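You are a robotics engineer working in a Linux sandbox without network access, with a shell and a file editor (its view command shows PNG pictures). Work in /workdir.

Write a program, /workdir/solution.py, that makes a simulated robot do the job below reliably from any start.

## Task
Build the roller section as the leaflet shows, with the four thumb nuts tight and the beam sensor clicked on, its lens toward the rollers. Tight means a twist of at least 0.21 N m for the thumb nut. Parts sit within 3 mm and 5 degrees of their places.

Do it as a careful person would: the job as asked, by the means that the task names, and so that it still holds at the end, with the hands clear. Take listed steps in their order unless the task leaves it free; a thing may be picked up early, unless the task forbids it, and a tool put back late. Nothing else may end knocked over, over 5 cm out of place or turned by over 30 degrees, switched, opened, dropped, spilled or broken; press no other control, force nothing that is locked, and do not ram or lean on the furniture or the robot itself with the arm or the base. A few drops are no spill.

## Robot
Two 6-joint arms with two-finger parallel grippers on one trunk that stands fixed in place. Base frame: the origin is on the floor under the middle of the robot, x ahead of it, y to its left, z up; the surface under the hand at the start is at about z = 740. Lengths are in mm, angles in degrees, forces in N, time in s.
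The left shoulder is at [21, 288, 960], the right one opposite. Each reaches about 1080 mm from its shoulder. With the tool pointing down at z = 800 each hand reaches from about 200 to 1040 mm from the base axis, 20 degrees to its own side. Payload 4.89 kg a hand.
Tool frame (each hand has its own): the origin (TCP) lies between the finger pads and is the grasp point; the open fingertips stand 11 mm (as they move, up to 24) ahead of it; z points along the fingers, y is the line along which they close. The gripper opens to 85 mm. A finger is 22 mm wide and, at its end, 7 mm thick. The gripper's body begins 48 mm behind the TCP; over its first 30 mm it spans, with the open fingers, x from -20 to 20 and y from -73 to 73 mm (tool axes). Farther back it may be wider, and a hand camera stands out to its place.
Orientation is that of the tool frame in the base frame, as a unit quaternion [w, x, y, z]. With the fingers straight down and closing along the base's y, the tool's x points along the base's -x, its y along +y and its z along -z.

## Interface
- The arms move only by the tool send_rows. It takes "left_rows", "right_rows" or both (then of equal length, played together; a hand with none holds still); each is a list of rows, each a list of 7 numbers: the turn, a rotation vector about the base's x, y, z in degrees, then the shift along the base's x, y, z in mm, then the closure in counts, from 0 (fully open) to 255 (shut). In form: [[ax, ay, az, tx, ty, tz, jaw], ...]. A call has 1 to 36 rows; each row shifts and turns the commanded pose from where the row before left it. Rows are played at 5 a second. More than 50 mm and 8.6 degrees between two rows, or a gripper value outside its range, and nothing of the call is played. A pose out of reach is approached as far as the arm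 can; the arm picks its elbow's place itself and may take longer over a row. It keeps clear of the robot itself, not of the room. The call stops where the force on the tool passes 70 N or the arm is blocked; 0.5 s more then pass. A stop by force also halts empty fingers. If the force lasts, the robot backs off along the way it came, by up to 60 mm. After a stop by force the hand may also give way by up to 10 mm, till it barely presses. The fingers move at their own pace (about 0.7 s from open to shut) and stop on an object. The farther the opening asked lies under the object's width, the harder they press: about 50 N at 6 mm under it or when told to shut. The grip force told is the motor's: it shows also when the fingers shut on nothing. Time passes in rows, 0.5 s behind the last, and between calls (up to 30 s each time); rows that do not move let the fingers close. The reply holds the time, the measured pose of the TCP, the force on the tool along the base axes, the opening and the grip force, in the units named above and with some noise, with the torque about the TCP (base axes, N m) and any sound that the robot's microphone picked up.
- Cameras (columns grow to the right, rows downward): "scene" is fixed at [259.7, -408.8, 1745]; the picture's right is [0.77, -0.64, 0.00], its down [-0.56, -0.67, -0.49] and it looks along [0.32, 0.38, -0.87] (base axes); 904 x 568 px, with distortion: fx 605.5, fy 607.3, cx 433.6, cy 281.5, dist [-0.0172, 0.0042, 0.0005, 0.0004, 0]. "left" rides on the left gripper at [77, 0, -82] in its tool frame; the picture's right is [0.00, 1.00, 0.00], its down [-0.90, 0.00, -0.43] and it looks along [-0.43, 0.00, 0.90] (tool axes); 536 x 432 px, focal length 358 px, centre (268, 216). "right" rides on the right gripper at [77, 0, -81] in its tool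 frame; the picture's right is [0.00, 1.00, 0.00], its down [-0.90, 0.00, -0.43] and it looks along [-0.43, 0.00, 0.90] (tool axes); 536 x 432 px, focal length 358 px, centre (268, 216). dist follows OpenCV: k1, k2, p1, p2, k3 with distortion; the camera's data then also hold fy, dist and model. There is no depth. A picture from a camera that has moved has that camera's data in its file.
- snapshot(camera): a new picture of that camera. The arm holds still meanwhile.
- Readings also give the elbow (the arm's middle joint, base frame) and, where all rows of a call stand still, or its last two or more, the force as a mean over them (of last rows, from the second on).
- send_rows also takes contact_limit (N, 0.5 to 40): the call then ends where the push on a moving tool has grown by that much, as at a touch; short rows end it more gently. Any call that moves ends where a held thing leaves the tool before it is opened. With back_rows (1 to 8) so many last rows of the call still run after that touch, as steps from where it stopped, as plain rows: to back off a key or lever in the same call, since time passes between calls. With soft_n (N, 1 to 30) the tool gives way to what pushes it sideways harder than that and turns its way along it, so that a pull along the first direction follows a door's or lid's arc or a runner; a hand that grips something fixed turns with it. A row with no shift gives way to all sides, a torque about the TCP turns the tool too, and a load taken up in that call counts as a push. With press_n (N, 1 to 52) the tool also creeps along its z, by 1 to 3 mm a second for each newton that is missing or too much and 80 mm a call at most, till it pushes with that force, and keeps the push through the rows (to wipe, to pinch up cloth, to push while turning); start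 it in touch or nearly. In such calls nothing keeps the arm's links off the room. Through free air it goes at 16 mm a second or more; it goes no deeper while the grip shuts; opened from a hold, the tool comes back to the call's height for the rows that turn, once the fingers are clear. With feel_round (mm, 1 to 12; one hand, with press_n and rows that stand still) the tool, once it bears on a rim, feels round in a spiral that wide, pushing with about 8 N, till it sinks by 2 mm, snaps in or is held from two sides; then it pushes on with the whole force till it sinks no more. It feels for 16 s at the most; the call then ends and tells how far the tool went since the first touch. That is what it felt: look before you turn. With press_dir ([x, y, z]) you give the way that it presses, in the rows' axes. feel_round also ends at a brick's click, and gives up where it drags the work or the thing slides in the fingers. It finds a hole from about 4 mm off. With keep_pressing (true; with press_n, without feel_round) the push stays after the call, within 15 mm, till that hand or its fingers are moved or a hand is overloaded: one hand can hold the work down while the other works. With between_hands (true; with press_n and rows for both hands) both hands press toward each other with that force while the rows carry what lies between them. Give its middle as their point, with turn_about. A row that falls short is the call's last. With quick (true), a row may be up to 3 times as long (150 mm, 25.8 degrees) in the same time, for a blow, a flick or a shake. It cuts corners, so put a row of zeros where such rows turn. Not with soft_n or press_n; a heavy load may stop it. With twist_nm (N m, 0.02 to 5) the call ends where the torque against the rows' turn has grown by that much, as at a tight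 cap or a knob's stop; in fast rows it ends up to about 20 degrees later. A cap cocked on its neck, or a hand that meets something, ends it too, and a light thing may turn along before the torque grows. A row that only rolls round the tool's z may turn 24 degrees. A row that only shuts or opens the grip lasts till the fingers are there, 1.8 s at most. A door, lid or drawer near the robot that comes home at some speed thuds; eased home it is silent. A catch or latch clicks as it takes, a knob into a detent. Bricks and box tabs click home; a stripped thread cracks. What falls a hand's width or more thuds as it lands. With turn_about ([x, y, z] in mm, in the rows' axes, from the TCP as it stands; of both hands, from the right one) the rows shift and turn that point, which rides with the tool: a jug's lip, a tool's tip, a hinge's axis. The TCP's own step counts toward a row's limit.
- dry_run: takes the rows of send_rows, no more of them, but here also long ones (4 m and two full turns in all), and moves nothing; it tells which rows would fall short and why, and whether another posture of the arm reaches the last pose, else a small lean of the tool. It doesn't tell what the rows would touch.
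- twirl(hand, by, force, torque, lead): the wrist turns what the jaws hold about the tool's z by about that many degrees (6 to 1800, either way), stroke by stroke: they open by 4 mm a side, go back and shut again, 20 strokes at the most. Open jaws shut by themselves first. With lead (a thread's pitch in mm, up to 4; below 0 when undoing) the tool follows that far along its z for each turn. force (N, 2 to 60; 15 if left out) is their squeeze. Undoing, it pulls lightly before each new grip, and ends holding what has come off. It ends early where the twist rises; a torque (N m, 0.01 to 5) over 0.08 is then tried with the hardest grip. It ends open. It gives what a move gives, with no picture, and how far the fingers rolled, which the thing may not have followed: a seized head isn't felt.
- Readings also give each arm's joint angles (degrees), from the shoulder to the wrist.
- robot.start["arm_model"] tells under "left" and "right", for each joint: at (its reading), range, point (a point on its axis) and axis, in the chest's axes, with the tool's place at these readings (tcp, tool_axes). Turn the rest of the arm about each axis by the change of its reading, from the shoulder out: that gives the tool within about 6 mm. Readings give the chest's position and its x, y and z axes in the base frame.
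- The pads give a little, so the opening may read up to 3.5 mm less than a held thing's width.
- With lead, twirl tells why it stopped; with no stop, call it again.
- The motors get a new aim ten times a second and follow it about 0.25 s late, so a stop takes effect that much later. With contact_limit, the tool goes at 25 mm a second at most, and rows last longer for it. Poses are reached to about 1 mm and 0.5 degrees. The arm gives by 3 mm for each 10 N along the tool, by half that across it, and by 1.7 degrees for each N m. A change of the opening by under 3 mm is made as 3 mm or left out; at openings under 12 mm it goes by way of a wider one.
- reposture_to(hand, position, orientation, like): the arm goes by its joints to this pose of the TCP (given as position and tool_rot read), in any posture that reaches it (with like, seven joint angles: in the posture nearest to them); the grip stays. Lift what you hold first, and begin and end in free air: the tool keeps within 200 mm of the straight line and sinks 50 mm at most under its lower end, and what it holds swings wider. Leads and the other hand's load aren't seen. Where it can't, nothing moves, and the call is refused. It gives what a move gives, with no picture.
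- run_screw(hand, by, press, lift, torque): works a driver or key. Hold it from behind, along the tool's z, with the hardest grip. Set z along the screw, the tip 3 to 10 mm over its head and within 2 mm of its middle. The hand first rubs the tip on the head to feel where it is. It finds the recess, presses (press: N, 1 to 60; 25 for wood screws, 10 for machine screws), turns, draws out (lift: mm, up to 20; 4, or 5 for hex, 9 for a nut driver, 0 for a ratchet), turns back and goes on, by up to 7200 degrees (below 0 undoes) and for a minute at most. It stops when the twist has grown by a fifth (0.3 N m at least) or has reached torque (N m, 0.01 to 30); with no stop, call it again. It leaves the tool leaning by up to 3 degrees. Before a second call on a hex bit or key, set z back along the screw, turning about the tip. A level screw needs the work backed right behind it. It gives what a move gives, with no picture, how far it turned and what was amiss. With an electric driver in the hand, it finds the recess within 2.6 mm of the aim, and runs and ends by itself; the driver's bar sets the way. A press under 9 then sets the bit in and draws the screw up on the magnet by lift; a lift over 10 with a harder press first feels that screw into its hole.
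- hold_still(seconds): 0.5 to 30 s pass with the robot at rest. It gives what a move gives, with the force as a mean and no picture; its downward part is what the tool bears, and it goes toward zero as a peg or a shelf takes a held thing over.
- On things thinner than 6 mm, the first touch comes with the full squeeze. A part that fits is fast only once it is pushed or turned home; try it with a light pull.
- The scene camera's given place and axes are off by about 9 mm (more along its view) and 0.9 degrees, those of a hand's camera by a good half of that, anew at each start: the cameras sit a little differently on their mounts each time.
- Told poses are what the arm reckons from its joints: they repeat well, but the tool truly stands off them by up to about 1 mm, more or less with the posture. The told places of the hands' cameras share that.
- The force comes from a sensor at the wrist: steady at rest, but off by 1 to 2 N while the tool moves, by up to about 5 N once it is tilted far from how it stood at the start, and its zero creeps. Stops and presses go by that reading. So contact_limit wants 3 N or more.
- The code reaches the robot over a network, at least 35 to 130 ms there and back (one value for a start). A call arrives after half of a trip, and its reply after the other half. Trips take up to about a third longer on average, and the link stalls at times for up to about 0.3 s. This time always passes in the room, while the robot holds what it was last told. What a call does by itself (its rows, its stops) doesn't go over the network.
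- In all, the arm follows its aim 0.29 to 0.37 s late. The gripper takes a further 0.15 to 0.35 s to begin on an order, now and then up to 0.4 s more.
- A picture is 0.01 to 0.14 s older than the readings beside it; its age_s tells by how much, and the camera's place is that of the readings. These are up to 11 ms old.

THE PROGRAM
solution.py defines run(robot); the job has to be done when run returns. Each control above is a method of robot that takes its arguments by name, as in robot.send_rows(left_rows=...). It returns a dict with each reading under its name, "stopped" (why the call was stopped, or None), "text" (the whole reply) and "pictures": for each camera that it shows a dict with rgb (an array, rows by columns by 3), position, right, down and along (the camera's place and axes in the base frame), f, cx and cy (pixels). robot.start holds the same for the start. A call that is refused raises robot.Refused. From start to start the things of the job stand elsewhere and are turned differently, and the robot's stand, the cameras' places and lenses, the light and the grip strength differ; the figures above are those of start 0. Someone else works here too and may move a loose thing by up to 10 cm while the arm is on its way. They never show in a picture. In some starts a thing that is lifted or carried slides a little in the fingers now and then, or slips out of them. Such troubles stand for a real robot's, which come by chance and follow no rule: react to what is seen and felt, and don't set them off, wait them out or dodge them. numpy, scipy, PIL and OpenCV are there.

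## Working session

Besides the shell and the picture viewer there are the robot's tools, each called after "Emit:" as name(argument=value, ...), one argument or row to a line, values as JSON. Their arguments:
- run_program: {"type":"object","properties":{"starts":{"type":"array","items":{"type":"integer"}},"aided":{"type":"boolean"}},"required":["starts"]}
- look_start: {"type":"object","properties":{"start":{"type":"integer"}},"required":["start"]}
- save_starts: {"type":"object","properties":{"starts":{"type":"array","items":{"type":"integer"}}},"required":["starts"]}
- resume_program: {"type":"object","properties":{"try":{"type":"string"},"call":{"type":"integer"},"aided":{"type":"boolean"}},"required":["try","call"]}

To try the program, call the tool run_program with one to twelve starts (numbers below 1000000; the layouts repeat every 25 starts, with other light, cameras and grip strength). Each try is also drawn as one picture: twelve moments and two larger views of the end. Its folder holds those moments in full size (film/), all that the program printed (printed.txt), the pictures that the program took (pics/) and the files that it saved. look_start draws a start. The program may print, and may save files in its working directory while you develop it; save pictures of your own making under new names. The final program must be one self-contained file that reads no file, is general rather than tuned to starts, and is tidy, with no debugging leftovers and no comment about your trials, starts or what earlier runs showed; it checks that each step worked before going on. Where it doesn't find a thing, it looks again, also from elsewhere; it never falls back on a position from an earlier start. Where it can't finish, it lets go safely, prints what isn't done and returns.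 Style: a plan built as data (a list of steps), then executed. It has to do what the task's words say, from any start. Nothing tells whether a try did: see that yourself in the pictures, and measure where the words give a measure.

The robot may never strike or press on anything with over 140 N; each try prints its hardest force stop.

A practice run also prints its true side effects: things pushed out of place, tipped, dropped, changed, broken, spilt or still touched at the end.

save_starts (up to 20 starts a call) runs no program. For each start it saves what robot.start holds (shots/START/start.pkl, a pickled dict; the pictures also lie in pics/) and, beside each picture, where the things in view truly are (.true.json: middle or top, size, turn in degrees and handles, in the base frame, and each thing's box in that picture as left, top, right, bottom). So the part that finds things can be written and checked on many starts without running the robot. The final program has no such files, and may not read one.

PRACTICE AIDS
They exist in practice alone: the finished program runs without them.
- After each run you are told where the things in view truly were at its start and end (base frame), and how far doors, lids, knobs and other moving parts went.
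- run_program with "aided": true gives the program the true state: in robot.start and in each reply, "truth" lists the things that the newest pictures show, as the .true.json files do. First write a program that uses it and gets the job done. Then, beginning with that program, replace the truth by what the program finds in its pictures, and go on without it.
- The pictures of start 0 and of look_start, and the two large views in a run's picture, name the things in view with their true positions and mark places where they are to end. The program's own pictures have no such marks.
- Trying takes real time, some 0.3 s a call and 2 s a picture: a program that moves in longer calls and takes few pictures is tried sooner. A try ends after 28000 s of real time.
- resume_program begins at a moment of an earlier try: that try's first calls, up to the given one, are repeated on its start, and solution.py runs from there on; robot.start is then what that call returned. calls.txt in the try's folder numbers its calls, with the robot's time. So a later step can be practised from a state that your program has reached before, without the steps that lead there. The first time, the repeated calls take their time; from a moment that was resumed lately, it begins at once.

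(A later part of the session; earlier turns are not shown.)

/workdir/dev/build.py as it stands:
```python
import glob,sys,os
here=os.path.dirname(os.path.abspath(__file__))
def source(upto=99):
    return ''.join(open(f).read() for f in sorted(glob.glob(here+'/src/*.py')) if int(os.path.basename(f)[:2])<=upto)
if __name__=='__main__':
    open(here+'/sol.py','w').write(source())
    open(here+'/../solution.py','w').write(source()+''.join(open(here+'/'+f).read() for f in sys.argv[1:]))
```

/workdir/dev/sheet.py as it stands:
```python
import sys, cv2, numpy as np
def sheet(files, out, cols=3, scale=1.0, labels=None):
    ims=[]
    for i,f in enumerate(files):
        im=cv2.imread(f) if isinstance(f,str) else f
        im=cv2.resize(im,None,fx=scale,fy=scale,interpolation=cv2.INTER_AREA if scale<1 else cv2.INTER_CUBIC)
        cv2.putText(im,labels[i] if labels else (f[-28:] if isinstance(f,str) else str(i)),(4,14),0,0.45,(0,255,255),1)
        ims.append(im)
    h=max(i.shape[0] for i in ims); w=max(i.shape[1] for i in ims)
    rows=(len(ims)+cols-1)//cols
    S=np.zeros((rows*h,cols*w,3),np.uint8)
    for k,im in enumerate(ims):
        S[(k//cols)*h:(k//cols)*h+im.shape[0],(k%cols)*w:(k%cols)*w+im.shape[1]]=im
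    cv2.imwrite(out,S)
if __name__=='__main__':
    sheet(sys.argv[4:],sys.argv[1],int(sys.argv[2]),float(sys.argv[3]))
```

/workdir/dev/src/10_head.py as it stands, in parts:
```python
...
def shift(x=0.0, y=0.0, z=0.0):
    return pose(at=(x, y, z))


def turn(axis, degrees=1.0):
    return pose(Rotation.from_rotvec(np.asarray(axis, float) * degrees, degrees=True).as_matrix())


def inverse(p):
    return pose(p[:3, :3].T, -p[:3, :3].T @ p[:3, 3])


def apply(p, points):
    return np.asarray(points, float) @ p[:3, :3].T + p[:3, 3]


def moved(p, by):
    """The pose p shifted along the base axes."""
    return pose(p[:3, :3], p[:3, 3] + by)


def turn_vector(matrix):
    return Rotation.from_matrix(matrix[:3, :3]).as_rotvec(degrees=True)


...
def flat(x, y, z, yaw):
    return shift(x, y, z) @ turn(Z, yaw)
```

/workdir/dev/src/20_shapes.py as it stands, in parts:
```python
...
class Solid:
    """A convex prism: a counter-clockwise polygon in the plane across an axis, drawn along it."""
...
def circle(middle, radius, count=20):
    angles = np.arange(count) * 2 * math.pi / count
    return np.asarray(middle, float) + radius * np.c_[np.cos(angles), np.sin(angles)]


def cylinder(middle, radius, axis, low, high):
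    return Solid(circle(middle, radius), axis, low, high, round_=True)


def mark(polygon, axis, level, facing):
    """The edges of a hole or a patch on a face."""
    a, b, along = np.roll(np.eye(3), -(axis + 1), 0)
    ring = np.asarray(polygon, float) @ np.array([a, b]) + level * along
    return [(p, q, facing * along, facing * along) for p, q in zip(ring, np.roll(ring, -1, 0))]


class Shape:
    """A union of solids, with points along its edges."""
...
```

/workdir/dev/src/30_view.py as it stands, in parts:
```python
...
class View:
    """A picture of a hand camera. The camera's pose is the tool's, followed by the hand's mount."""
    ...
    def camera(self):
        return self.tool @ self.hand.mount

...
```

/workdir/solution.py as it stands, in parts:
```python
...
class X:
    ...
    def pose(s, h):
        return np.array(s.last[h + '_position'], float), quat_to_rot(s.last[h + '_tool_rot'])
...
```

```bash
cd /workdir; cat runs/009_start0/log.txt
```

```text
z4 before mean [ 0.   -0.28  0.   -0.04 -0.05  0.05] sd [0.23 0.23 0.2  0.14 0.09 0.12]
     after mean [-0.01 -0.23  0.07 -0.04 -0.03  0.06] sd [0.25 0.22 0.19 0.16 0.1  0.14]
z4p before mean [-0.16 -0.37 -0.29 -0.05  0.04  0.04] sd [0.14 0.17 0.15 0.11 0.15 0.13]
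     after mean [-0.11 -0.47 -0.13 -0.07  0.02  0.02] sd [0.22 0.14 0.16 0.11 0.15 0.15]
[[-0.17 -0.61 -0.39 -0.19 -0.06  0.13 -0.17 -0.61  0.01 -0.19 -0.06  0.13]
 [-0.1  -0.16 -0.36 -0.15  0.1  -0.05  0.4  -0.26 -0.16 -0.14 -0.06 -0.21]
 [-0.47 -0.51 -0.23 -0.13  0.1  -0.11 -0.27 -0.51 -0.23 -0.13  0.1  -0.11]
 [-0.19 -0.58 -0.31  0.16 -0.04 -0.18 -0.29 -0.68 -0.41  0.16 -0.04 -0.18]
 [-0.08 -0.17 -0.22 -0.08  0.25  0.08 -0.28 -0.47 -0.02 -0.08  0.25  0.08]
 [-0.23 -0.26 -0.54  0.02 -0.25  0.1  -0.23 -0.26 -0.04  0.02 -0.25  0.1 ]
 [-0.06 -0.42 -0.3  -0.02 -0.02  0.21  0.04 -0.52 -0.3  -0.18 -0.02  0.22]
 [ 0.01 -0.28  0.01 -0.06  0.21  0.11 -0.09 -0.48  0.11 -0.06  0.21  0.11]]
z8p before mean [-0.23 -0.34 -0.27  0.01 -0.04  0.08] sd [0.21 0.2  0.34 0.09 0.09 0.16]
     after mean [-0.26 -0.22 -0.1  -0.03 -0.    0.08] sd [0.19 0.18 0.23 0.11 0.14 0.13]
z4r before mean [-0.4  -0.24 -0.11 -0.01  0.05  0.  ] sd [0.33 0.27 0.23 0.16 0.12 0.12]
     after mean [-0.34 -0.32 -0.16 -0.04  0.06  0.08] sd [0.21 0.3  0.24 0.14 0.1  0.1 ]
z4rrr before mean [-0.31 -0.26 -0.29 -0.05  0.    0.13] sd [0.13 0.16 0.26 0.1  0.1  0.13]
     after mean [-0.38 -0.22 -0.16 -0.07 -0.04  0.1 ] sd [0.18 0.25 0.3  0.08 0.1  0.12]
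[[-0.52 -0.38 -0.5   0.16 -0.02  0.11 -0.52 -0.08 -0.1  -0.   -0.18  0.12]
 [-0.34 -0.16 -0.35 -0.07  0.    0.23 -0.34 -0.46 -0.65 -0.07  0.    0.23]
 [-0.31 -0.47 -0.6  -0.09  0.19  0.29 -0.11 -0.47 -0.1  -0.17  0.11  0.29]
 [-0.18 -0.32 -0.11 -0.14 -0.16 -0.   -0.38  0.28  0.09  0.01 -0.01 -0.09]
 [-0.14 -0.29 -0.11 -0.11 -0.01  0.01 -0.14  0.01  0.29 -0.03 -0.09  0.01]
 [-0.23 -0.34  0.22  0.06  0.11  0.07 -0.33 -0.44  0.02 -0.1   0.1   0.08]
 [-0.47  0.06 -0.55 -0.08 -0.07  0.34 -0.47 -0.34 -0.45 -0.   -0.15  0.18]
 [-0.31 -0.14 -0.31 -0.14 -0.01 -0.03 -0.71 -0.24 -0.41 -0.22 -0.09 -0.03]]
z2x4 before mean [-0.43 -0.01 -0.11 -0.09 -0.07  0.13] sd [0.34 0.19 0.15 0.12 0.12 0.13]
     after mean [-0.27 -0.12  0.02 -0.07 -0.07  0.14] sd [0.27 0.16 0.19 0.13 0.12 0.16]
z1x4 before mean [-0.12 -0.2   0.04 -0.06 -0.08  0.04] sd [0.21 0.24 0.27 0.09 0.15 0.13]
     after mean [-0.15 -0.21  0.04 -0.06 -0.08  0.04] sd [0.21 0.18 0.23 0.08 0.13 0.14]
r.5x4 before mean [-0.28 -0.45  0.06 -0.03  0.07 -0.07] sd [0.19 0.24 0.3  0.12 0.1  0.1 ]
     after mean [-0.27 -0.4   0.01  0.06 -0.04 -0.06] sd [0.19 0.16 0.26 0.1  0.11 0.09]
z4x3r before mean [-0.43 -0.54 -0.14  0.01 -0.14  0.05] sd [0.18 0.3  0.27 0.14 0.13 0.14]
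     after mean [-0.31 -0.45  0.01  0.   -0.04 -0.01] sd [0.16 0.23 0.17 0.14 0.1  0.12]
```

```bash
cd /workdir && python3 - <<'EOF'
import pickle,numpy as np,sys
sys.path.insert(0,'dev')
from scipy.spatial.transform import Rotation as R
P=pickle.load(open('runs/005_start0/pics.pkl','rb'))
M=[]
for p in P:
    C=np.stack([p['right'],p['down'],p['along']],1); M.append(p['R'].T@C)
print(np.mean(M,0).round(5), np.std(M,0).round(5))
import glob
for s in range(0,20,3):
    d=pickle.load(open(f'shots/{s}/start.pkl','rb'))
    for h in ('left','right'):
        p=d['pictures'][h]; C=np.stack([p['right'],p['down'],p['along']],1); T=np.array(d['arm_model'][h]['tool_axes']).T
        print(s,h,(T.T@C)[:,2].round(4),(T.T@C)[:,0].round(4),p['f'],d[h+'_position'],d['chest position'],d['arm_model'][h]['point'][0], d['chest axes'][0])
EOF
```

```text
[[ 1.5100e-03 -9.0267e-01 -4.3029e-01]
 [ 1.0000e+00  1.1300e-03  1.1400e-03]
 [-5.4000e-04 -4.3030e-01  9.0267e-01]] [[7.8e-04 3.0e-04 6.1e-04]
 [1.0e-05 7.6e-04 7.4e-04]
 [7.1e-04 6.0e-04 3.0e-04]]
0 left [-0.4303  0.001   0.9027] [ 1.6e-03  1.0e+00 -4.0e-04] 357.5 [543.2, 139.5, 1055.4] [-0.3, -0.2, 960.0] [60.0, 420.0, 0.0] [1.0, 0.0, 0.0]
0 right [-0.4302  0.0013  0.9028] [ 1.8e-03  1.0e+00 -5.0e-04] 357.5 [648.5, -417.8, 1045.3] [-0.3, -0.2, 960.0] [60.0, -420.0, 0.0] [1.0, 0.0, 0.0]
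3 left [-4.288e-01  3.000e-04  9.034e-01] [8.e-04 1.e+00 1.e-04] 357.5 [675.2, 299.7, 1071.2] [0.1, 0.1, 959.9] [60.0, 420.0, 0.0] [1.0, 0.0, 0.0]
3 right [-4.289e-01  4.000e-04  9.033e-01] [1.2e-03 1.0e+00 1.0e-04] 357.5 [628.4, -259.6, 1019.6] [0.1, 0.1, 959.9] [60.0, -420.0, 0.0] [1.0, 0.0, 0.0]
6 left [-0.4312  0.001   0.9023] [ 0.      1.     -0.0011] 357.5 [632.9, 211.4, 1088.1] [-0.1, 0.0, 959.9] [60.0, 420.0, 0.0] [1.0, 0.0, 0.0]
6 right [-4.309e-01  9.000e-04  9.023e-01] [-1.0e-04  1.0e+00 -1.1e-03] 357.5 [641.9, -298.1, 1040.2] [-0.1, 0.0, 959.9] [60.0, -420.0, 0.0] [1.0, 0.0, 0.0]
9 left [-0.4305 -0.001   0.9026] [4.0e-04 1.0e+00 1.2e-03] 357.5 [513.0, 226.3, 1055.9] [-0.1, 0.1, 959.9] [60.0, 420.0, 0.0] [1.0, 0.0, 0.0]
9 right [-0.4306 -0.0011  0.9025] [6.0e-04 1.0e+00 1.5e-03] 357.5 [644.1, -379.4, 1020.3] [-0.1, 0.1, 959.9] [60.0, -420.0, 0.0] [1.0, 0.0, 0.0]
12 left [-4.289e-01 -9.000e-04  9.033e-01] [2.0e-04 1.0e+00 1.1e-03] 357.5 [601.6, 125.0, 1050.0] [-0.0, 0.1, 959.9] [60.0, 420.0, 0.0] [1.0, 0.0, 0.0]
12 right [-0.4289 -0.0012  0.9033] [1.0e-04 1.0e+00 1.2e-03] 357.5 [677.3, -335.9, 1032.1] [-0.0, 0.1, 959.9] [60.0, -420.0, 0.0] [1.0, 0.0, 0.0]
15 left [-0.4291 -0.0019  0.9033] [7.0e-04 1.0e+00 2.4e-03] 357.5 [534.7, 167.9, 1088.4] [0.0, -0.2, 960.1] [60.0, 420.0, 0.0] [1.0, 0.0, 0.0]
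15 right [-0.4293 -0.0021  0.9032] [8.0e-04 1.0e+00 2.7e-03] 357.5 [631.9, -283.9, 1014.1] [0.0, -0.2, 960.1] [60.0, -420.0, 0.0] [1.0, 0.0, 0.0]
18 left [-0.43   -0.002   0.9028] [-0.0023  1.      0.0011] 357.5 [545.2, 132.8, 1031.5] [-0.2, 0.1, 960.1] [60.0, 420.0, 0.0] [1.0, 0.0, 0.0]
18 right [-0.4298 -0.0016  0.903 ] [-2.6e-03  1.0e+00  5.0e-04] 357.5 [643.9, -337.8, 1033.6] [-0.2, 0.1, 960.1] [60.0, -420.0, 0.0] [1.0, 0.0, 0.0]
```

```bash
cd /workdir && cat > dev/src/25_parts.py <<'EOF'


# ------------------------------------------------------------------------------------ the parts
# The frame's x runs from the sensor's end to the end stop, its y toward the sensor's side, and
# its origin lies on the table. Every other part has its origin in its middle and x along itself.

TABLE = 740.0
SLOTS = [-147.0 + 42 * i for i in range(8)]
SIDE_Y, SIDE_TOP, SLOT_FLOOR = 84.5, 46.0, 32.0
STUD_X, STUD_TOP = 126.0, 97.0
STOP_X, STOP_FLOOR = 174.0, 16.0
PEG_X, PEG_TOP = -177.0, 58.0


def frame_shape():
    solids = []
    gaps = [(x - 4.3, x + 4.3) for x in SLOTS] + [(STOP_X - 3.45, STOP_X + 3.45)]
    ends = [-190] + [x for gap in gaps for x in gap] + [190]
    for y in (-SIDE_Y, SIDE_Y):
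        across = (y - 8, y + 8)
        solids.append(box((-190, 190), across, (4, STOP_FLOOR)))
        solids.append(box((-190, gaps[-1][0]), across, (STOP_FLOOR, SLOT_FLOOR)))
        for a, b in zip(ends[::2], ends[1::2]):
            cut_a, cut_b = (2 if abs(x) < 190 else 0.01 for x in (a, b))
            tooth = [(STOP_FLOOR, a), (SIDE_TOP - cut_a, a), (SIDE_TOP, a + cut_a),
                     (SIDE_TOP, b - cut_b), (SIDE_TOP - cut_b, b), (STOP_FLOOR, b)]
            solids.append(Solid(tooth, 1, *across))
        solids += [cylinder((x, y), 3, 2, SIDE_TOP, STUD_TOP) for x in (-STUD_X, STUD_X)]
    solids += [box((x - 15, x + 15), (8 - SIDE_Y, SIDE_Y - 8), (4, 12)) for x in (-160, 0, 160)]
    solids.append(box((PEG_X - 4, PEG_X + 4), (SIDE_Y - 4, SIDE_Y + 4), (SIDE_TOP, PEG_TOP)))
    return Shape(solids, spacing=4.0)


def roller_shape():
    return Shape([cylinder((0, 0), radius, 0, -half, half) for radius, half in ((12.5, 71.3), (10.4, 75), (4, 88.5))])


def holes(level):
    return [edge for x in (-STUD_X, STUD_X) for edge in mark(circle((x, 0), 3.6), 2, level, 1)]


def nut_shape():
    corners = circle((0, 0), 1, 16) * np.tile([14.0, 12.4], 8)[:, None]
    lobes = [Solid(corners[(i + np.array([-1, 0, 1, 7, 8, 9])) % 16], 2, -8, 7) for i in (0, 2, 4, 6)]
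    return Shape(lobes, mark(circle((0, 0), 5), 2, 8, 1) + mark(circle((0, 0), 3), 2, 8, 1), spacing=1.5)


def sensor_shape():
    socket = mark([(-4.3, -4.3), (4.3, -4.3), (4.3, 4.3), (-4.3, 4.3)], 2, -19.5, -1)
    return Shape([box((-10.5, 10.5), (-12.5, 12.5), (-19.5, 19.5))], socket, spacing=1.5)


SHAPES = {
    'frame': frame_shape(),
    'lane roller': roller_shape(),
    'brake roller': roller_shape(),
    'keeper bar': Shape([box((-160, 160), (-8, 8), (-4, 4))], holes(4)),
    'guide rail': Shape([box((-160, 160), (-8, 8), (0, 14))]
                        + [box((x - 12, x + 12), (-8, 8), (-14, 0)) for x in (-STUD_X, STUD_X)], holes(14)),
    'thumb nut': nut_shape(),
    'end stop': Shape([box((-74, 74), (-9, 9), (-27.5, 27.5)), box((-91, 91), (-3, 3), (-27.5, 16))]),
    'beam sensor': sensor_shape(),
    'tray': Shape([box((-90, 90), (-98, 98), (0, 4)), box((-90, -78), (-98, 98), (4, 27)),
                   box((78, 90), (-98, 98), (4, 27))]),
}
EOF
cat > dev/src/40_hand.py <<'EOF'


# ------------------------------------------------------------------------------------ the arms

MOUNT = pose(np.array([[0, -0.90262, -0.43043], [1, 0, 0], [0, -0.43043, 0.90262]]), (77, 0, -82))
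DOWN = pose(np.diag([-1.0, 1.0, -1.0]))


def pointing(at, yaw=0.0, pitch=0.0):
    """A tool pose with the fingers down, leaning by pitch toward the heading yaw."""
    return flat(*at, yaw) @ turn(Y, -pitch) @ DOWN


class Trouble(Exception):
    """Something did not work out as it should."""


class Link:
    """The robot and its newest readings."""

    def __init__(self, robot):
        self.robot, self.readings = robot, robot.start

    def call(self, control, **arguments):
        try:
            reply = getattr(self.robot, control)(**arguments)
        except self.robot.Refused as refusal:
            raise Trouble(f'{control} was refused: {refusal}') from refusal
        if 'left_position' in reply:
            self.readings = reply
        return reply


class Hand:
    """One arm with its gripper and camera."""

    def __init__(self, link, name):
        self.link, self.name = link, name
        self.side = 1 if name == 'left' else -1
        self.mount, self.jaw = MOUNT.copy(), 0

    def reading(self, what):
        return np.array(self.link.readings[f'{self.name}_{what}'], float)

    @property
    def tool(self):
        w, x, y, z = self.reading('tool_rot')
        return pose(Rotation.from_quat([x, y, z, w]).as_matrix(), self.reading('position'))

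    @property
    def width(self):
        return float(self.reading('grip_width'))

    def send(self, rows, **options):
        """Plays rows of turns and shifts. Gives the reason if they were stopped."""
        rows = [[*map(float, row), self.jaw] for row in rows]
        for first in range(0, len(rows), 36):
            stopped = self.link.call('send_rows', **{f'{self.name}_rows': rows[first:first + 36]}, **options)['stopped']
            if stopped:
                return stopped
        return None

    def rows_through(self, goals, step=45.0, turn_step=8.0):
        rows, start = [], self.tool
        for goal in goals:
            change = np.r_[turn_vector(goal @ inverse(start)), goal[:3, 3] - start[:3, 3]]
            count = math.ceil(max(np.linalg.norm(change[:3]) / turn_step, np.linalg.norm(change[3:]) / step, 0.01))
            rows += [change / count] * count
            start = goal
        return rows

    def go(self, *goals, step=45.0, rest=0, **options):
        return self.send(self.rows_through(goals, step) + [np.zeros(6)] * rest, **options)

    def slide(self, by, step=45.0, rest=0, **options):
        return self.go(moved(self.tool, by), step=step, rest=rest, **options)

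    def set_opening(self, width):
        self.jaw = int(round(np.clip(255 * (1 - width / 85.3), 0, 255)))

    def grip(self, width):
        self.set_opening(width)
        self.send([np.zeros(6)])

    def snap(self):
        picture = self.link.call('snapshot', camera=self.name)['pictures'][self.name]
        axes = Rotation.from_matrix(np.stack([picture[k] for k in ('right', 'down', 'along')], 1)).as_matrix()
        return View(picture, pose(axes @ MOUNT[:3, :3].T, self.reading('position')), self.width, self)
EOF
cat > dev/xb2.py <<'EOF'


import pickle
np.set_printoptions(precision=2, suppress=True, linewidth=160)
LOG=open('log.txt','w'); PICS=[]
def say(*a): print(*a,file=LOG,flush=True)
_call=Link.call
def call(self,control,**k):
    r=_call(self,control,**k)
    if control=='snapshot':
        h=k['camera']; p=dict(r['pictures'][h]); p['name']=h; p['truth']=r.get('truth')
        if h!='scene': p['tcp']=np.array(self.readings[h+'_position']); p['width']=self.readings[h+'_grip_width']
        say('  snap',len(PICS),h); PICS.append(p)
    elif control!='dry_run':
        h=k.get('hand') or ('left' if 'left_rows' in k else 'right')
        rows=k.get(h+'_rows'); o={a:b for a,b in k.items() if not a.endswith('_rows') and a!='hand'}
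        extra=[l[:200] for l in r['text'].split('\n') if not l.startswith(('left','right','chest','time_s','joints allow'))]
        say(control[:5],h[0],np.array(rows)[:,:6].sum(0).round(1) if rows else '',o or '','->',r[h+'_position'],'t',r['time_s'],'F',r.get(h+'_mean force') or r[h+'_contact_force'],'T',r[h+'_ft_torque'],'w',r[h+'_grip_width'],r[h+'_grip_force'],*extra)
    return r
Link.call=call
def done(): pickle.dump(PICS,open('pics.pkl','wb'))
def settle(h,goal,lift=4):
    for i in range(3):
        e=goal[:3,3]-h.tool[:3,3]
        if np.abs(e[:2]).max()<.35 and np.abs(turn_vector(goal@inverse(h.tool))).max()<.33: break
        h.go(moved(goal,lift*Z),goal,rest=1)
F=flat(794.2,9.65,739.6,-87.24)
EOF
cat > dev/x8.py <<'EOF'

def run(robot):
    link=Link(robot); L,R=Hand(link,'left'),Hand(link,'right')
    R.go(pointing([500,-480,1100]))
    def roller(c,yaw,slot):
        c=np.array(c,float); g=pointing(c+[0,0,17],yaw)
        L.set_opening(36); L.go(moved(g,120*Z)); L.go(moved(g,25*Z),rest=1); L.snap(); L.go(g,step=5,contact_limit=6); L.grip(0)
        L.slide(120*Z,step=25,rest=3); L.snap()
        t=pointing(apply(F,[SLOTS[slot],0,36+17]),2.76)
        L.go(moved(t,110*Z)); L.go(moved(t,22*Z),rest=1); settle(L,moved(t,22*Z)); L.snap()
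        L.slide(-26*Z,step=3,contact_limit=8,rest=2); L.send([np.zeros(6)]*3); L.snap(); L.grip(32); L.slide(60*Z,rest=1); L.snap(); L.slide(60*Z)
    roller([788.9,322.2,763.6],-95,0)
    roller([844.8,317.3,763.6],-95,1)
    def bar(c,yaw,ztcp,off,seat):
        g=pointing([c[0],c[1],ztcp],yaw)@shift(off)
        L.set_opening(28); L.go(moved(g,120*Z)); L.go(moved(g,15*Z),rest=1); L.go(g,step=4,contact_limit=8); settle(L,g); L.grip(0)
        h=L.tool[2,3]-739.6
        L.slide(130*Z,step=25,rest=3); L.snap()
        t=pointing(apply(F,[-off,-84.5,97+h+3]),-87.24)
        L.go(moved(t,25*Z)); L.go(t,rest=1); settle(L,t); L.snap()
        for i in range(8): L.slide(-2*Z,rest=2)
        L.slide((739.6+seat+h-3-L.tool[2,3])*Z,step=4,contact_limit=15); L.send([np.zeros(6)]*3); L.snap()
        L.grip(23); L.slide(100*Z,rest=1); L.snap()
    bar([647.83,180.31,0],-83.68,765.2,46,46)
    bar([510.05,299.33,0],-90.38,778,46,54)
    g=pointing([569.76,439.9,739.6+23.4+4],4+22.5)
    L.set_opening(40); L.go(moved(g,150*Z)); L.go(g,step=20,rest=1); L.grip(0); L.slide(150*Z,rest=2); L.snap()
    t=pointing(apply(F,[-126,-84.5,97+27.4+4]),0)
    L.go(moved(t,25*Z)); L.go(t,rest=1); settle(L,t); L.snap()
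    L.slide(-15*Z,step=1.5,contact_limit=4); L.send([np.zeros(6)]*3); L.snap()
    for i in range(6):
        link.call('twirl',hand='left',by=720,force=15,torque=0.3,lead=1.0); L.snap()
        if 'twist' in str(link.readings['stopped']): break
    L.set_opening(L.width); L.slide(100*Z); L.go(pointing(apply(F,[-126,-130,160]),0,30),rest=1); L.snap()
    done()
EOF
python3 dev/build.py xb2.py x8.py && python3 -c "import ast;exec(open('solution.py').read().split('import pickle')[0])"
```

```text
(no output)
```

Emit:
run_program(
  starts=[0],
  aided=true,
)

```text
start 0: the program ran to its end; ended at 169 s after 118 calls; force stops 0; side effects: none; picture: runs/010_start0/film.png
truly, at the start (base frame, mm): roller frame middle [794.0, 9.0, 787.0], turned -87.0 degrees; lane roller middle [789.0, 322.0, 764.0], turned -95.0 degrees; lane roller middle [845.0, 317.0, 764.0], turned -95.0 degrees; lane roller middle [945.0, 363.0, 755.0], turned 53.0 degrees; lane roller middle [557.0, 217.0, 752.0], turned 92.0 degrees; lane roller middle [772.0, -299.0, 764.0], turned -89.0 degrees; brake roller middle [892.0, -289.0, 757.0], turned 3.0 degrees; lane roller middle [745.0, -436.0, 752.0], turned 5.0 degrees; lane roller middle [716.0, -300.0, 764.0], turned -89.0 degrees; keeper bar middle [648.0, 180.0, 744.0], turned -84.0 degrees; guide rail middle [510.0, 299.0, 754.0], turned -90.0 degrees; keeper bar middle [629.0, -179.0, 744.0], turned 96.0 degrees; guide rail middle [574.0, -138.0, 754.0], turned -92.0 degrees; end stop middle [967.0, -123.0, 768.0], turned -11.0 degrees; thumb nut middle [570.0, 439.0, 748.0], turned -86.0 degrees; thumb nut middle [531.0, -243.0, 748.0], turned 178.0 degrees
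truly, at the end (base frame, mm): roller frame middle [794.0, 9.0, 787.0], turned -87.0 degrees; lane roller middle [787.0, 156.0, 776.0], turned 3.0 degrees; lane roller middle [789.0, 114.0, 776.0], turned 3.0 degrees; lane roller middle [945.0, 363.0, 755.0], turned 53.0 degrees; lane roller middle [557.0, 217.0, 752.0], turned 92.0 degrees; lane roller middle [772.0, -299.0, 764.0], turned -89.0 degrees; brake roller middle [892.0, -289.0, 757.0], turned 3.0 degrees; lane roller middle [745.0, -436.0, 752.0], turned 5.0 degrees; lane roller middle [716.0, -300.0, 764.0], turned -89.0 degrees; keeper bar middle [710.0, 5.0, 790.0], turned -87.0 degrees; guide rail middle [710.0, 5.0, 808.0], turned -87.0 degrees; keeper bar middle [629.0, -179.0, 744.0], turned 96.0 degrees; guide rail middle [574.0, -138.0, 754.0], turned -92.0 degrees; end stop middle [967.0, -123.0, 768.0], turned -11.0 degrees; thumb nut middle [756.0, 513.0, 748.0], turned 22.0 degrees; thumb nut middle [531.0, -243.0, 748.0], turned 178.0 degrees
```

```bash
cd /workdir; cut -c1-250 runs/010_start0/log.txt | grep -v snap | sed 's/stopped in row/STOP row/; s/(left hand): the force.*//' | sed -n '2,16p;28,200p'; cat > dev/showpics.py <<'EOF'
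import sys,pickle,numpy as np
sys.path.insert(0,'/workdir/dev')
from sheet import sheet
P=pickle.load(open(sys.argv[1]+'/pics.pkl','rb')); I=eval(sys.argv[2]) if len(sys.argv)>2 else range(len(P))
sheet([np.ascontiguousarray(P[i]['rgb'][:,:,::-1]) for i in I],'/workdir/view/a.png',int(sys.argv[3]) if len(sys.argv)>3 else 4,float(sys.argv[4]) if len(sys.argv)>4 else .6,[str(i) for i in I])
EOF
python3 dev/showpics.py runs/010_start0 "[5,6,7,8,11,12,13,15,16,19,20,-1]" 4 0.7
```

```text
send_ l [   0.     0.   -95.   245.8  182.8 -154.9]  -> [789.0, 322.4, 900.7] t 4.8 F [-0.2, -0.1, -0.3] T [0.03, -0.05, 0.01] w 36.7 0.1
send_ l [ -0.   -0.2  -0.1  -0.1  -0.2 -95.1]  -> [789.3, 321.9, 805.0] t 6.4 F [0.1, -0.1, 1.1] T [0.0, 0.0, -0.01] w 36.4 0.0
send_ l [ -0.1   0.2  -0.1  -0.4   0.3 -24.4] {'contact_limit': 6} -> [788.7, 322.1, 781.4] t 8.3 F [0.4, 0.1, 0.7] T [-0.02, 0.04, 0.02] w 36.4 0.1
send_ l [0. 0. 0. 0. 0. 0.]  -> [788.6, 322.1, 781.3] t 9.9 F [-0.19, 0.3, 0.59] T [-0.07, -0.04, 0.03] w 24.5 49.5
send_ l [  0.   0.   0.   0.   0. 120.]  -> [788.4, 322.2, 901.2] t 12.3 F [-0.31, 0.07, -1.44] T [0.02, -0.01, 0.01] w 24.5 50.2
send_ l [   0.4    0.1   97.7   -1.3 -165.7    1.4]  -> [787.4, 156.7, 902.2] t 15.8 F [0.0, 0.0, -1.3] T [-0.02, -0.01, -0.01] w 24.5 49.8
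send_ l [ -0.2  -0.1   0.2  -0.3  -0.2 -87.6]  -> [787.4, 157.0, 814.7] t 17.2 F [0.0, 0.0, -0.7] T [-0.01, -0.01, 0.0] w 24.5 49.7
send_ l [ 0.1  0.  -0.1 -0.3 -0.5 -0.1]  -> [787.0, 156.2, 814.8] t 18.6 F [0.2, -0.1, -1.0] T [0.01, 0.03, 0.01] w 24.5 50.3
send_ l [  0.   0.   0.   0.   0. -26.] {'contact_limit': 8} -> [787.5, 156.4, 793.2] t 21.5 F [-0.25, 0.08, 7.24] T [-0.01, 0.29, -0.04] w 24.5 49.5 STOP row 11 
send_ l [0. 0. 0. 0. 0. 0.]  -> [787.6, 156.3, 793.2] t 22.9 F [-0.33, 0.3, 0.25] T [-0.06, -0.1, 0.0] w 24.5 49.9
send_ l [0. 0. 0. 0. 0. 0.]  -> [787.6, 156.3, 793.3] t 24.4 F [-0.04, 0.31, 0.2] T [-0.05, -0.01, -0.01] w 32.4 0.0
send_ l [ 0.  0.  0.  0.  0. 60.]  -> [787.3, 156.1, 853.4] t 25.9 F [0.3, 0.5, 0.1] T [-0.07, 0.04, 0.0] w 32.4 0.0
send_ l [ 0.  0.  0.  0.  0. 60.]  -> [787.4, 156.0, 913.4] t 27.2 F [0.2, -0.3, -0.2] T [0.04, 0.03, -0.01] w 32.4 0.0
send_ l [  0.6   0.2 -97.9  57.4 161.3 -12.8]  -> [844.6, 317.6, 900.8] t 30.6 F [0.1, -0.3, 0.0] T [0.05, 0.0, 0.0] w 36.4 0.1
send_ l [  0.    0.   -0.2   0.2  -0.3 -95.2]  -> [844.7, 317.4, 805.2] t 32.2 F [-0.1, -0.3, 0.9] T [0.03, -0.02, 0.01] w 36.4 0.1
send_ l [ 0.  0.  0.  0.  0. 60.]  -> [790.0, 114.7, 852.9] t 54.5 F [0.1, 0.1, -0.8] T [-0.02, 0.0, 0.01] w 32.4 0.2
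send_ l [ 0.  0.  0.  0.  0. 60.]  -> [789.6, 114.7, 913.0] t 55.8 F [0.0, -0.1, -0.2] T [-0.02, -0.01, -0.01] w 32.4 0.1
send_ l [   0.4    0.   -86.4 -146.8  111.3  -27.8]  -> [643.5, 226.1, 885.5] t 58.8 F [0.2, -0.1, 0.1] T [0.03, 0.0, -0.02] w 28.4 0.1
send_ l [  -0.     0.2   -0.    -0.7   -0.1 -105.3]  -> [642.9, 225.6, 779.4] t 60.4 F [-0.3, -0.3, 0.3] T [0.03, -0.05, 0.01] w 28.4 0.0
send_ l [ -0.1   0.1  -0.   -0.1   0.4 -14.2] {'contact_limit': 8} -> [642.5, 226.2, 765.9] t 62.0 F [0.0, -0.2, 0.4] T [0.03, -0.01, 0.01] w 28.4 0.0
send_ l [0. 0. 0. 0. 0. 0.]  -> [642.5, 226.2, 766.0] t 63.4 F [-0.19, -0.17, 0.38] T [0.01, -0.05, 0.03] w 15.8 49.3
send_ l [  0.   0.   0.   0.   0. 130.]  -> [642.5, 226.1, 896.3] t 66.0 F [-0.29, -0.11, -1.35] T [0.11, -0.02, -0.01] w 15.8 50.2
send_ l [  -0.2    0.1   -3.7   65.1 -174.6   -5.3]  -> [707.6, 51.4, 890.4] t 67.9 F [0.0, -0.1, -0.7] T [0.05, -0.01, 0.01] w 15.8 50.3
send_ l [  0.2  -0.2   0.2  -0.    0.1 -24.4]  -> [707.7, 51.2, 866.6] t 69.1 F [0.0, -0.3, -0.6] T [0.08, -0.01, 0.02] w 15.8 49.7
send_ l [ 0.  0.  0.  0.  0. -2.]  -> [707.6, 51.5, 864.1] t 70.6 F [-0.01, -0.1, -0.74] T [0.08, -0.03, 0.02] w 15.8 49.4
send_ l [ 0.  0.  0.  0.  0. -2.]  -> [707.7, 51.6, 862.6] t 72.0 F [0.02, 0.01, -0.64] T [0.02, 0.01, 0.01] w 15.8 49.7
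send_ l [ 0.  0.  0.  0.  0. -2.]  -> [707.5, 51.6, 859.9] t 73.4 F [-0.15, -0.1, -0.58] T [0.08, -0.04, 0.0] w 15.8 49.5
send_ l [ 0.  0.  0.  0.  0. -2.]  -> [707.7, 51.6, 858.4] t 74.8 F [-0.31, -0.41, -0.61] T [0.07, -0.03, 0.01] w 15.8 49.6
send_ l [ 0.  0.  0.  0.  0. -2.]  -> [707.7, 51.9, 856.1] t 76.2 F [0.11, -0.26, -0.74] T [0.09, 0.05, 0.0] w 15.8 49.8
send_ l [ 0.  0.  0.  0.  0. -2.]  -> [707.8, 51.8, 854.5] t 77.6 F [0.04, -0.18, -0.74] T [0.06, 0.02, 0.01] w 15.8 49.8
send_ l [ 0.  0.  0.  0.  0. -2.]  -> [707.8, 51.9, 852.0] t 79.0 F [0.02, -0.26, -0.82] T [0.11, 0.01, 0.01] w 15.8 50.0
send_ l [ 0.  0.  0.  0.  0. -2.]  -> [707.8, 51.7, 850.5] t 80.4 F [0.02, -0.23, -0.74] T [0.12, -0.03, 0.01] w 15.8 49.9
send_ l [  0.    0.    0.    0.    0.  -41.5] {'contact_limit': 15} -> [708.1, 52.1, 812.1] t 83.5 F [-1.6, 0.8, 6.4] T [-0.11, 0.06, -0.17] w 15.8 49.6
send_ l [0. 0. 0. 0. 0. 0.]  -> [708.2, 52.1, 812.1] t 84.9 F [-1.63, 0.99, 6.67] T [0.06, 0.03, 0.01] w 15.8 49.7
send_ l [0. 0. 0. 0. 0. 0.]  -> [708.1, 52.1, 812.0] t 86.8 F [0.1, -0.01, 0.29] T [0.0, 0.02, 0.02] w 23.0 0.0
send_ l [  0.   0.   0.   0.   0. 100.]  -> [708.2, 52.0, 908.5] t 88.4 F [0.3, 0.0, -0.7] T [-0.01, 0.01, 0.01] w 23.0 0.0
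send_ l [   0.2   -0.    -3.1 -197.8  293.3  -10.5]  -> [509.6, 345.2, 898.2] t 90.9 F [0.1, 0.1, 0.3] T [-0.01, 0.01, 0.0] w 28.1 0.1
send_ l [  -0.2    0.    -0.2    0.8    0.1 -105.2]  -> [511.3, 345.7, 792.8] t 92.5 F [-0.2, 0.0, 0.3] T [-0.01, -0.04, 0.01] w 28.1 0.0
send_ l [  0.    0.    0.3  -0.9  -0.4 -14.8] {'contact_limit': 8} -> [510.8, 345.1, 777.8] t 94.2 F [0.0, 0.1, 0.3] T [-0.01, -0.01, 0.01] w 28.1 0.1
send_ l [ 0.   0.  -0.2 -0.4  0.2  0.2]  -> [509.7, 345.7, 778.3] t 95.6 F [-0.1, 0.2, 0.2] T [-0.03, -0.02, 0.0] w 28.1 0.1
send_ l [ 0.   0.  -0.2  0.7 -0.4 -0.3]  -> [510.4, 345.3, 778.0] t 97.0 F [-0.1, -0.3, 0.1] T [0.04, -0.03, 0.0] w 28.1 0.0
send_ l [0. 0. 0. 0. 0. 0.]  -> [510.4, 345.3, 778.0] t 98.6 F [-0.07, -0.04, 0.09] T [0.0, 0.0, 0.02] w 15.8 49.9
send_ l [  0.   0.   0.   0.   0. 130.]  -> [510.4, 345.0, 908.2] t 101.2 F [0.01, -0.06, -0.9] T [0.02, 0.01, -0.01] w 15.8 49.6
send_ l [   0.     0.     3.4  197.2 -293.5   -5.2]  -> [706.9, 50.9, 902.6] t 103.8 F [0.1, 0.4, -0.5] T [-0.02, 0.01, -0.02] w 15.8 49.5
send_ l [ -0.2  -0.    0.2   0.7   0.6 -24.6]  -> [708.2, 51.7, 878.1] t 105.0 F [0.3, -0.2, -0.3] T [0.06, 0.03, 0.02] w 15.8 49.7
send_ l [-0.1  0.1 -0.3 -0.6 -0.2 -0.1]  -> [708.1, 51.8, 877.7] t 106.4 F [-0.3, 0.1, -0.5] T [0.0, -0.05, 0.01] w 15.8 49.8
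send_ l [ 0.2 -0.2  0.2 -0.5 -0.3  0.3]  -> [707.7, 51.4, 878.4] t 107.8 F [0.1, 0.2, -0.7] T [0.01, 0.0, 0.0] w 15.8 49.7
send_ l [ 0.  0.  0.  0.  0. -2.]  -> [707.5, 51.3, 876.4] t 109.3 F [0.2, 0.39, -0.55] T [0.03, 0.04, 0.0] w 15.8 49.8
send_ l [ 0.  0.  0.  0.  0. -2.]  -> [707.4, 51.3, 873.9] t 110.7 F [0.15, 0.2, -0.51] T [-0.01, 0.03, -0.01] w 15.8 50.0
send_ l [ 0.  0.  0.  0.  0. -2.]  -> [707.5, 51.3, 871.7] t 112.1 F [0.16, 0.06, -0.31] T [-0.02, -0.03, -0.01] w 15.8 50.2
send_ l [ 0.  0.  0.  0.  0. -2.]  -> [707.6, 51.4, 870.6] t 113.5 F [0.04, 0.13, -0.68] T [0.0, -0.05, 0.0] w 15.8 49.6
send_ l [ 0.  0.  0.  0.  0. -2.]  -> [707.5, 51.5, 868.3] t 114.9 F [0.32, -0.05, -0.53] T [0.01, 0.05, 0.02] w 15.8 50.0
send_ l [ 0.  0.  0.  0.  0. -2.]  -> [707.8, 51.5, 866.0] t 116.3 F [0.15, 0.1, -0.3] T [0.0, 0.0, 0.01] w 15.8 49.3
send_ l [ 0.  0.  0.  0.  0. -2.]  -> [707.7, 51.5, 863.6] t 117.8 F [0.15, 0.09, -0.32] T [0.01, 0.01, 0.01] w 15.8 50.4
send_ l [ 0.  0.  0.  0.  0. -2.]  -> [707.3, 51.2, 862.3] t 119.2 F [0.24, 0.16, -0.55] T [-0.03, 0.02, 0.0] w 15.8 49.9
send_ l [  0.    0.    0.    0.    0.  -33.3] {'contact_limit': 15} -> [707.8, 51.0, 831.8] t 121.8 F [-0.9, 0.7, 5.7] T [-0.15, 0.09, -0.01] w 15.8 50.2
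send_ l [0. 0. 0. 0. 0. 0.]  -> [707.9, 51.0, 831.8] t 123.2 F [-0.66, 0.59, 5.5] T [-0.08, 0.1, 0.04] w 15.8 50.2
send_ l [0. 0. 0. 0. 0. 0.]  -> [707.9, 51.0, 831.7] t 125.1 F [0.27, 0.35, 0.62] T [-0.02, 0.05, 0.01] w 22.7 0.1
send_ l [  0.   0.   0.   0.   0. 100.]  -> [706.9, 51.4, 929.0] t 126.7 F [0.0, -0.1, -0.3] T [0.02, -0.02, 0.0] w 22.7 0.2
send_ l [  -0.2    0.1  113.9 -137.1  388.5  -12. ]  -> [570.6, 440.0, 916.3] t 130.6 F [0.5, -0.6, 0.2] T [0.08, 0.05, -0.02] w 40.0 0.0
send_ l [   0.2    0.1   -0.1   -0.8   -0.1 -149.3]  -> [569.4, 439.6, 767.2] t 133.2 F [-0.2, 0.0, 0.3] T [0.0, -0.04, 0.0] w 40.0 0.1
send_ l [0. 0. 0. 0. 0. 0.]  -> [569.4, 439.6, 767.2] t 134.8 F [-0.03, -0.02, 0.35] T [-0.03, -0.02, 0.0] w 0.0 40.4
send_ l [  0.   0.   0.   0.   0. 150.]  -> [569.7, 439.5, 917.2] t 136.8 F [-0.26, -0.15, 0.02] T [-0.03, 0.04, -0.01] w 0.0 40.4
send_ l [  -0.3   -0.2  -26.6  134.  -308.1  -24.2]  -> [704.5, 132.0, 893.1] t 140.3 F [0.0, 0.5, 0.0] T [-0.08, 0.01, 0.0] w 0.0 40.7
send_ l [  0.2   0.3   0.1  -0.8  -0.6 -25.1]  -> [703.7, 132.2, 868.4] t 141.5 F [0.2, -0.1, 0.6] T [0.0, 0.01, 0.02] w 0.0 40.3
send_ l [-0.2 -0.1 -0.3  0.  -0.8 -0.4]  -> [703.4, 130.3, 867.8] t 143.9 F [0.3, -0.2, -0.2] T [0.0, 0.04, 0.01] w 0.0 40.0
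send_ l [-0.2 -0.1  0.1  0.3  1.1  0.2]  -> [703.8, 131.8, 867.9] t 145.3 F [0.1, 0.0, 0.2] T [-0.01, -0.01, -0.01] w 0.0 39.9
send_ l [ 0.5  0.   0.1 -0.1 -0.4  0.1]  -> [703.2, 130.9, 868.3] t 146.7 F [0.4, -0.2, 0.4] T [0.03, 0.05, 0.0] w 0.0 40.0
send_ l [  0.   0.   0.   0.   0. -15.] {'contact_limit': 4} -> [703.4, 131.0, 859.1] t 149.3 F [0.1, 0.3, 1.2] T [-0.05, 0.0, 0.01] w 0.0 39.1 STOP row 9 
send_ l [0. 0. 0. 0. 0. 0.]  -> [703.4, 131.0, 859.1] t 150.7 F [0.18, 0.1, 0.51] T [-0.06, 0.01, 0.0] w 0.0 40.1
twirl l  {'by': 720, 'force': 15, 'torque': 0.3, 'lead': 1.0} -> [703.4, 131.0, 859.1] t 153.1 F [0.19, 0.1, 0.45] T [-0.04, -0.01, 0.0] w 0.0 40.2 fingers rolled: 0.0 strokes: 0 stopped: the jaws are shut, and hold nothing
twirl l  {'by': 720, 'force': 15, 'torque': 0.3, 'lead': 1.0} -> [703.4, 131.0, 859.1] t 155.5 F [0.16, 0.14, 0.45] T [-0.02, -0.01, 0.01] w 0.0 40.1 fingers rolled: 0.0 strokes: 0 stopped: the jaws are shut, and hold nothing
twirl l  {'by': 720, 'force': 15, 'torque': 0.3, 'lead': 1.0} -> [703.4, 131.0, 859.1] t 157.9 F [0.15, 0.15, 0.44] T [-0.02, -0.02, 0.0] w 0.0 40.1 fingers rolled: 0.0 strokes: 0 stopped: the jaws are shut, and hold nothing
twirl l  {'by': 720, 'force': 15, 'torque': 0.3, 'lead': 1.0} -> [703.4, 131.0, 859.1] t 160.5 F [0.14, 0.15, 0.45] T [-0.04, 0.01, 0.0] w 0.0 40.1 fingers rolled: 0.0 strokes: 0 stopped: the jaws are shut, and hold nothing
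twirl l  {'by': 720, 'force': 15, 'torque': 0.3, 'lead': 1.0} -> [703.4, 131.0, 859.1] t 162.9 F [0.13, 0.15, 0.46] T [0.03, -0.02, 0.0] w 0.0 40.0 fingers rolled: 0.0 strokes: 0 stopped: the jaws are shut, and hold nothing
twirl l  {'by': 720, 'force': 15, 'torque': 0.3, 'lead': 1.0} -> [703.4, 131.0, 859.1] t 165.3 F [0.12, 0.12, 0.47] T [-0.05, -0.01, 0.0] w 0.0 40.4 fingers rolled: 0.0 strokes: 0 stopped: the jaws are shut, and hold nothing
send_ l [  0.   0.   0.   0.   0. 100.]  -> [702.9, 131.1, 958.4] t 166.8 F [-0.1, -0.2, -0.4] T [0.02, -0.03, -0.01] w 0.0 40.0
send_ l [ -0.3 -30.1   0.1 -44.6  -1.9 -58.8]  -> [659.2, 129.0, 899.8] t 168.6 F [0.0, 0.9, 1.0] T [-0.11, 0.01, -0.08] w 0.0 39.7
```

View /workdir/view/a.png

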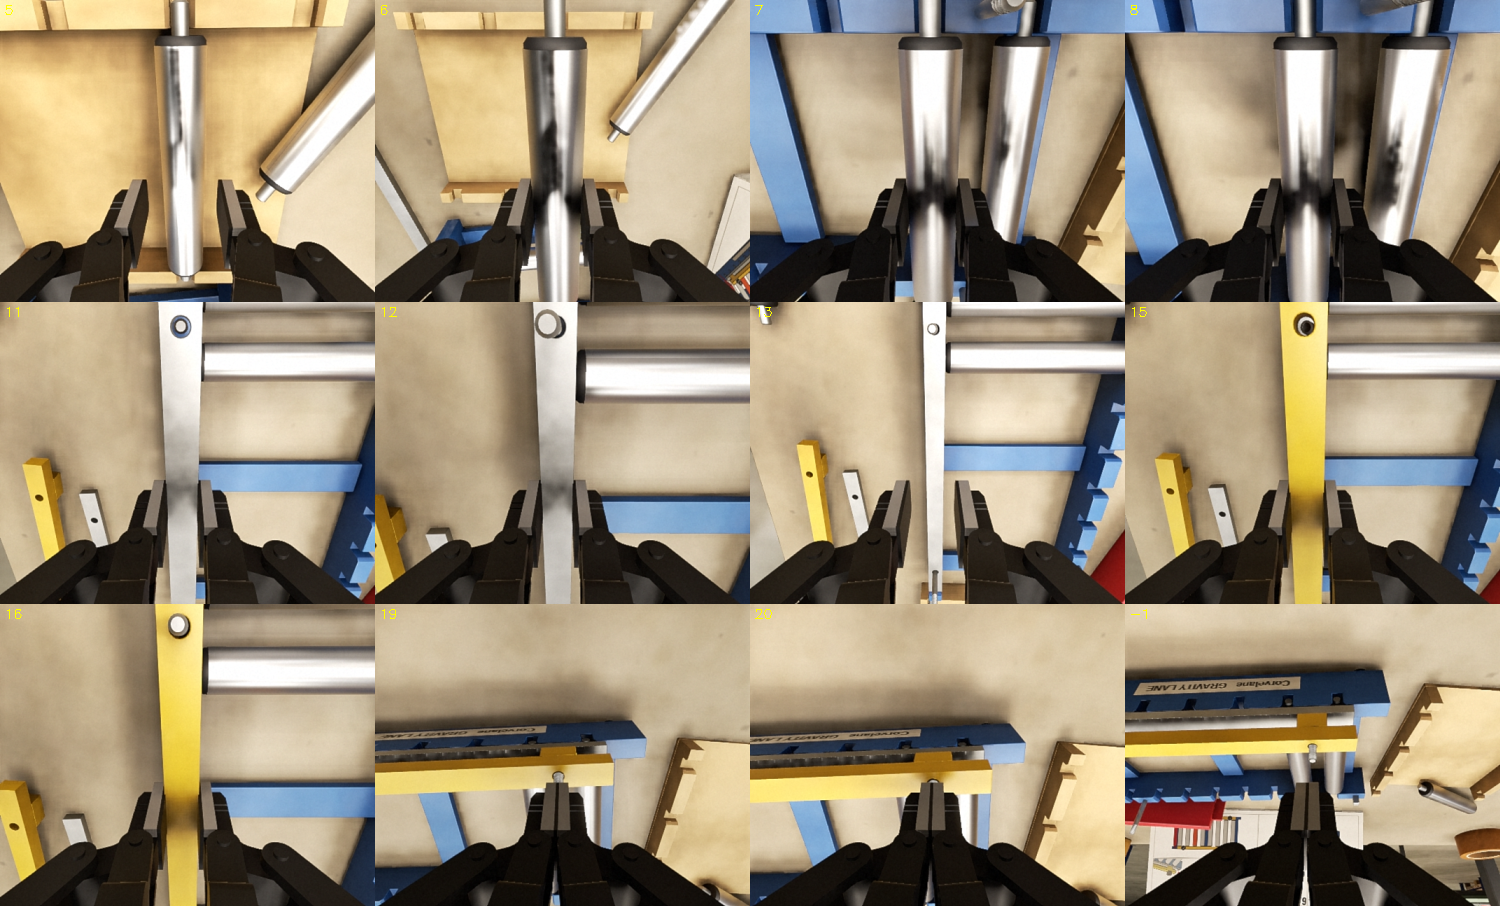

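```bash
cd /workdir && python3 - <<'EOF'
import pickle
P=pickle.load(open('runs/010_start0/pics.pkl','rb'))
for i,p in enumerate(P): print(i,[t['centre'] for t in (p['truth'] or []) if 'nut' in t['name']])
EOF
python3 dev/showpics.py runs/010_start0 "[10,14,17,18]" 4 0.7; cat runs/010_start0/printed.txt | head
```

```text
0 [[570.0, 439.0, 748.0], [531.0, -243.0, 748.0]]
1 [[570.0, 439.0, 748.0], [531.0, -243.0, 748.0]]
2 [[570.0, 439.0, 748.0], [531.0, -243.0, 748.0]]
3 [[570.0, 439.0, 748.0], [531.0, -243.0, 748.0]]
4 [[570.0, 439.0, 748.0], [531.0, -243.0, 748.0]]
5 [[570.0, 439.0, 748.0], [531.0, -243.0, 748.0]]
6 [[570.0, 439.0, 748.0], [531.0, -243.0, 748.0]]
7 [[570.0, 439.0, 748.0], [531.0, -243.0, 748.0]]
8 [[570.0, 439.0, 748.0], [531.0, -243.0, 748.0]]
9 [[570.0, 439.0, 748.0], [531.0, -243.0, 748.0]]
10 [[570.0, 439.0, 748.0], [531.0, -243.0, 748.0]]
11 [[570.0, 439.0, 748.0], [531.0, -243.0, 748.0]]
12 [[570.0, 439.0, 748.0], [531.0, -243.0, 748.0]]
13 [[570.0, 439.0, 748.0], [531.0, -243.0, 748.0]]
14 [[570.0, 439.0, 748.0], [531.0, -243.0, 748.0]]
15 [[570.0, 439.0, 748.0], [531.0, -243.0, 748.0]]
16 [[570.0, 439.0, 748.0], [531.0, -243.0, 748.0]]
17 [[570.0, 439.0, 748.0], [531.0, -243.0, 748.0]]
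18 [[620.0, 387.0, 748.0], [531.0, -243.0, 748.0]]
19 [[620.0, 387.0, 748.0], [531.0, -243.0, 748.0]]
20 [[620.0, 387.0, 748.0], [531.0, -243.0, 748.0]]
21 [[620.0, 387.0, 748.0], [531.0, -243.0, 748.0]]
22 [[620.0, 387.0, 748.0], [531.0, -243.0, 748.0]]
23 [[620.0, 387.0, 748.0], [531.0, -243.0, 748.0]]
24 [[620.0, 387.0, 748.0], [531.0, -243.0, 748.0]]
25 [[620.0, 387.0, 748.0], [531.0, -243.0, 748.0]]
26 [[620.0, 387.0, 748.0], [531.0, -243.0, 748.0]]
27 [[620.0, 387.0, 748.0], [531.0, -243.0, 748.0]]
```

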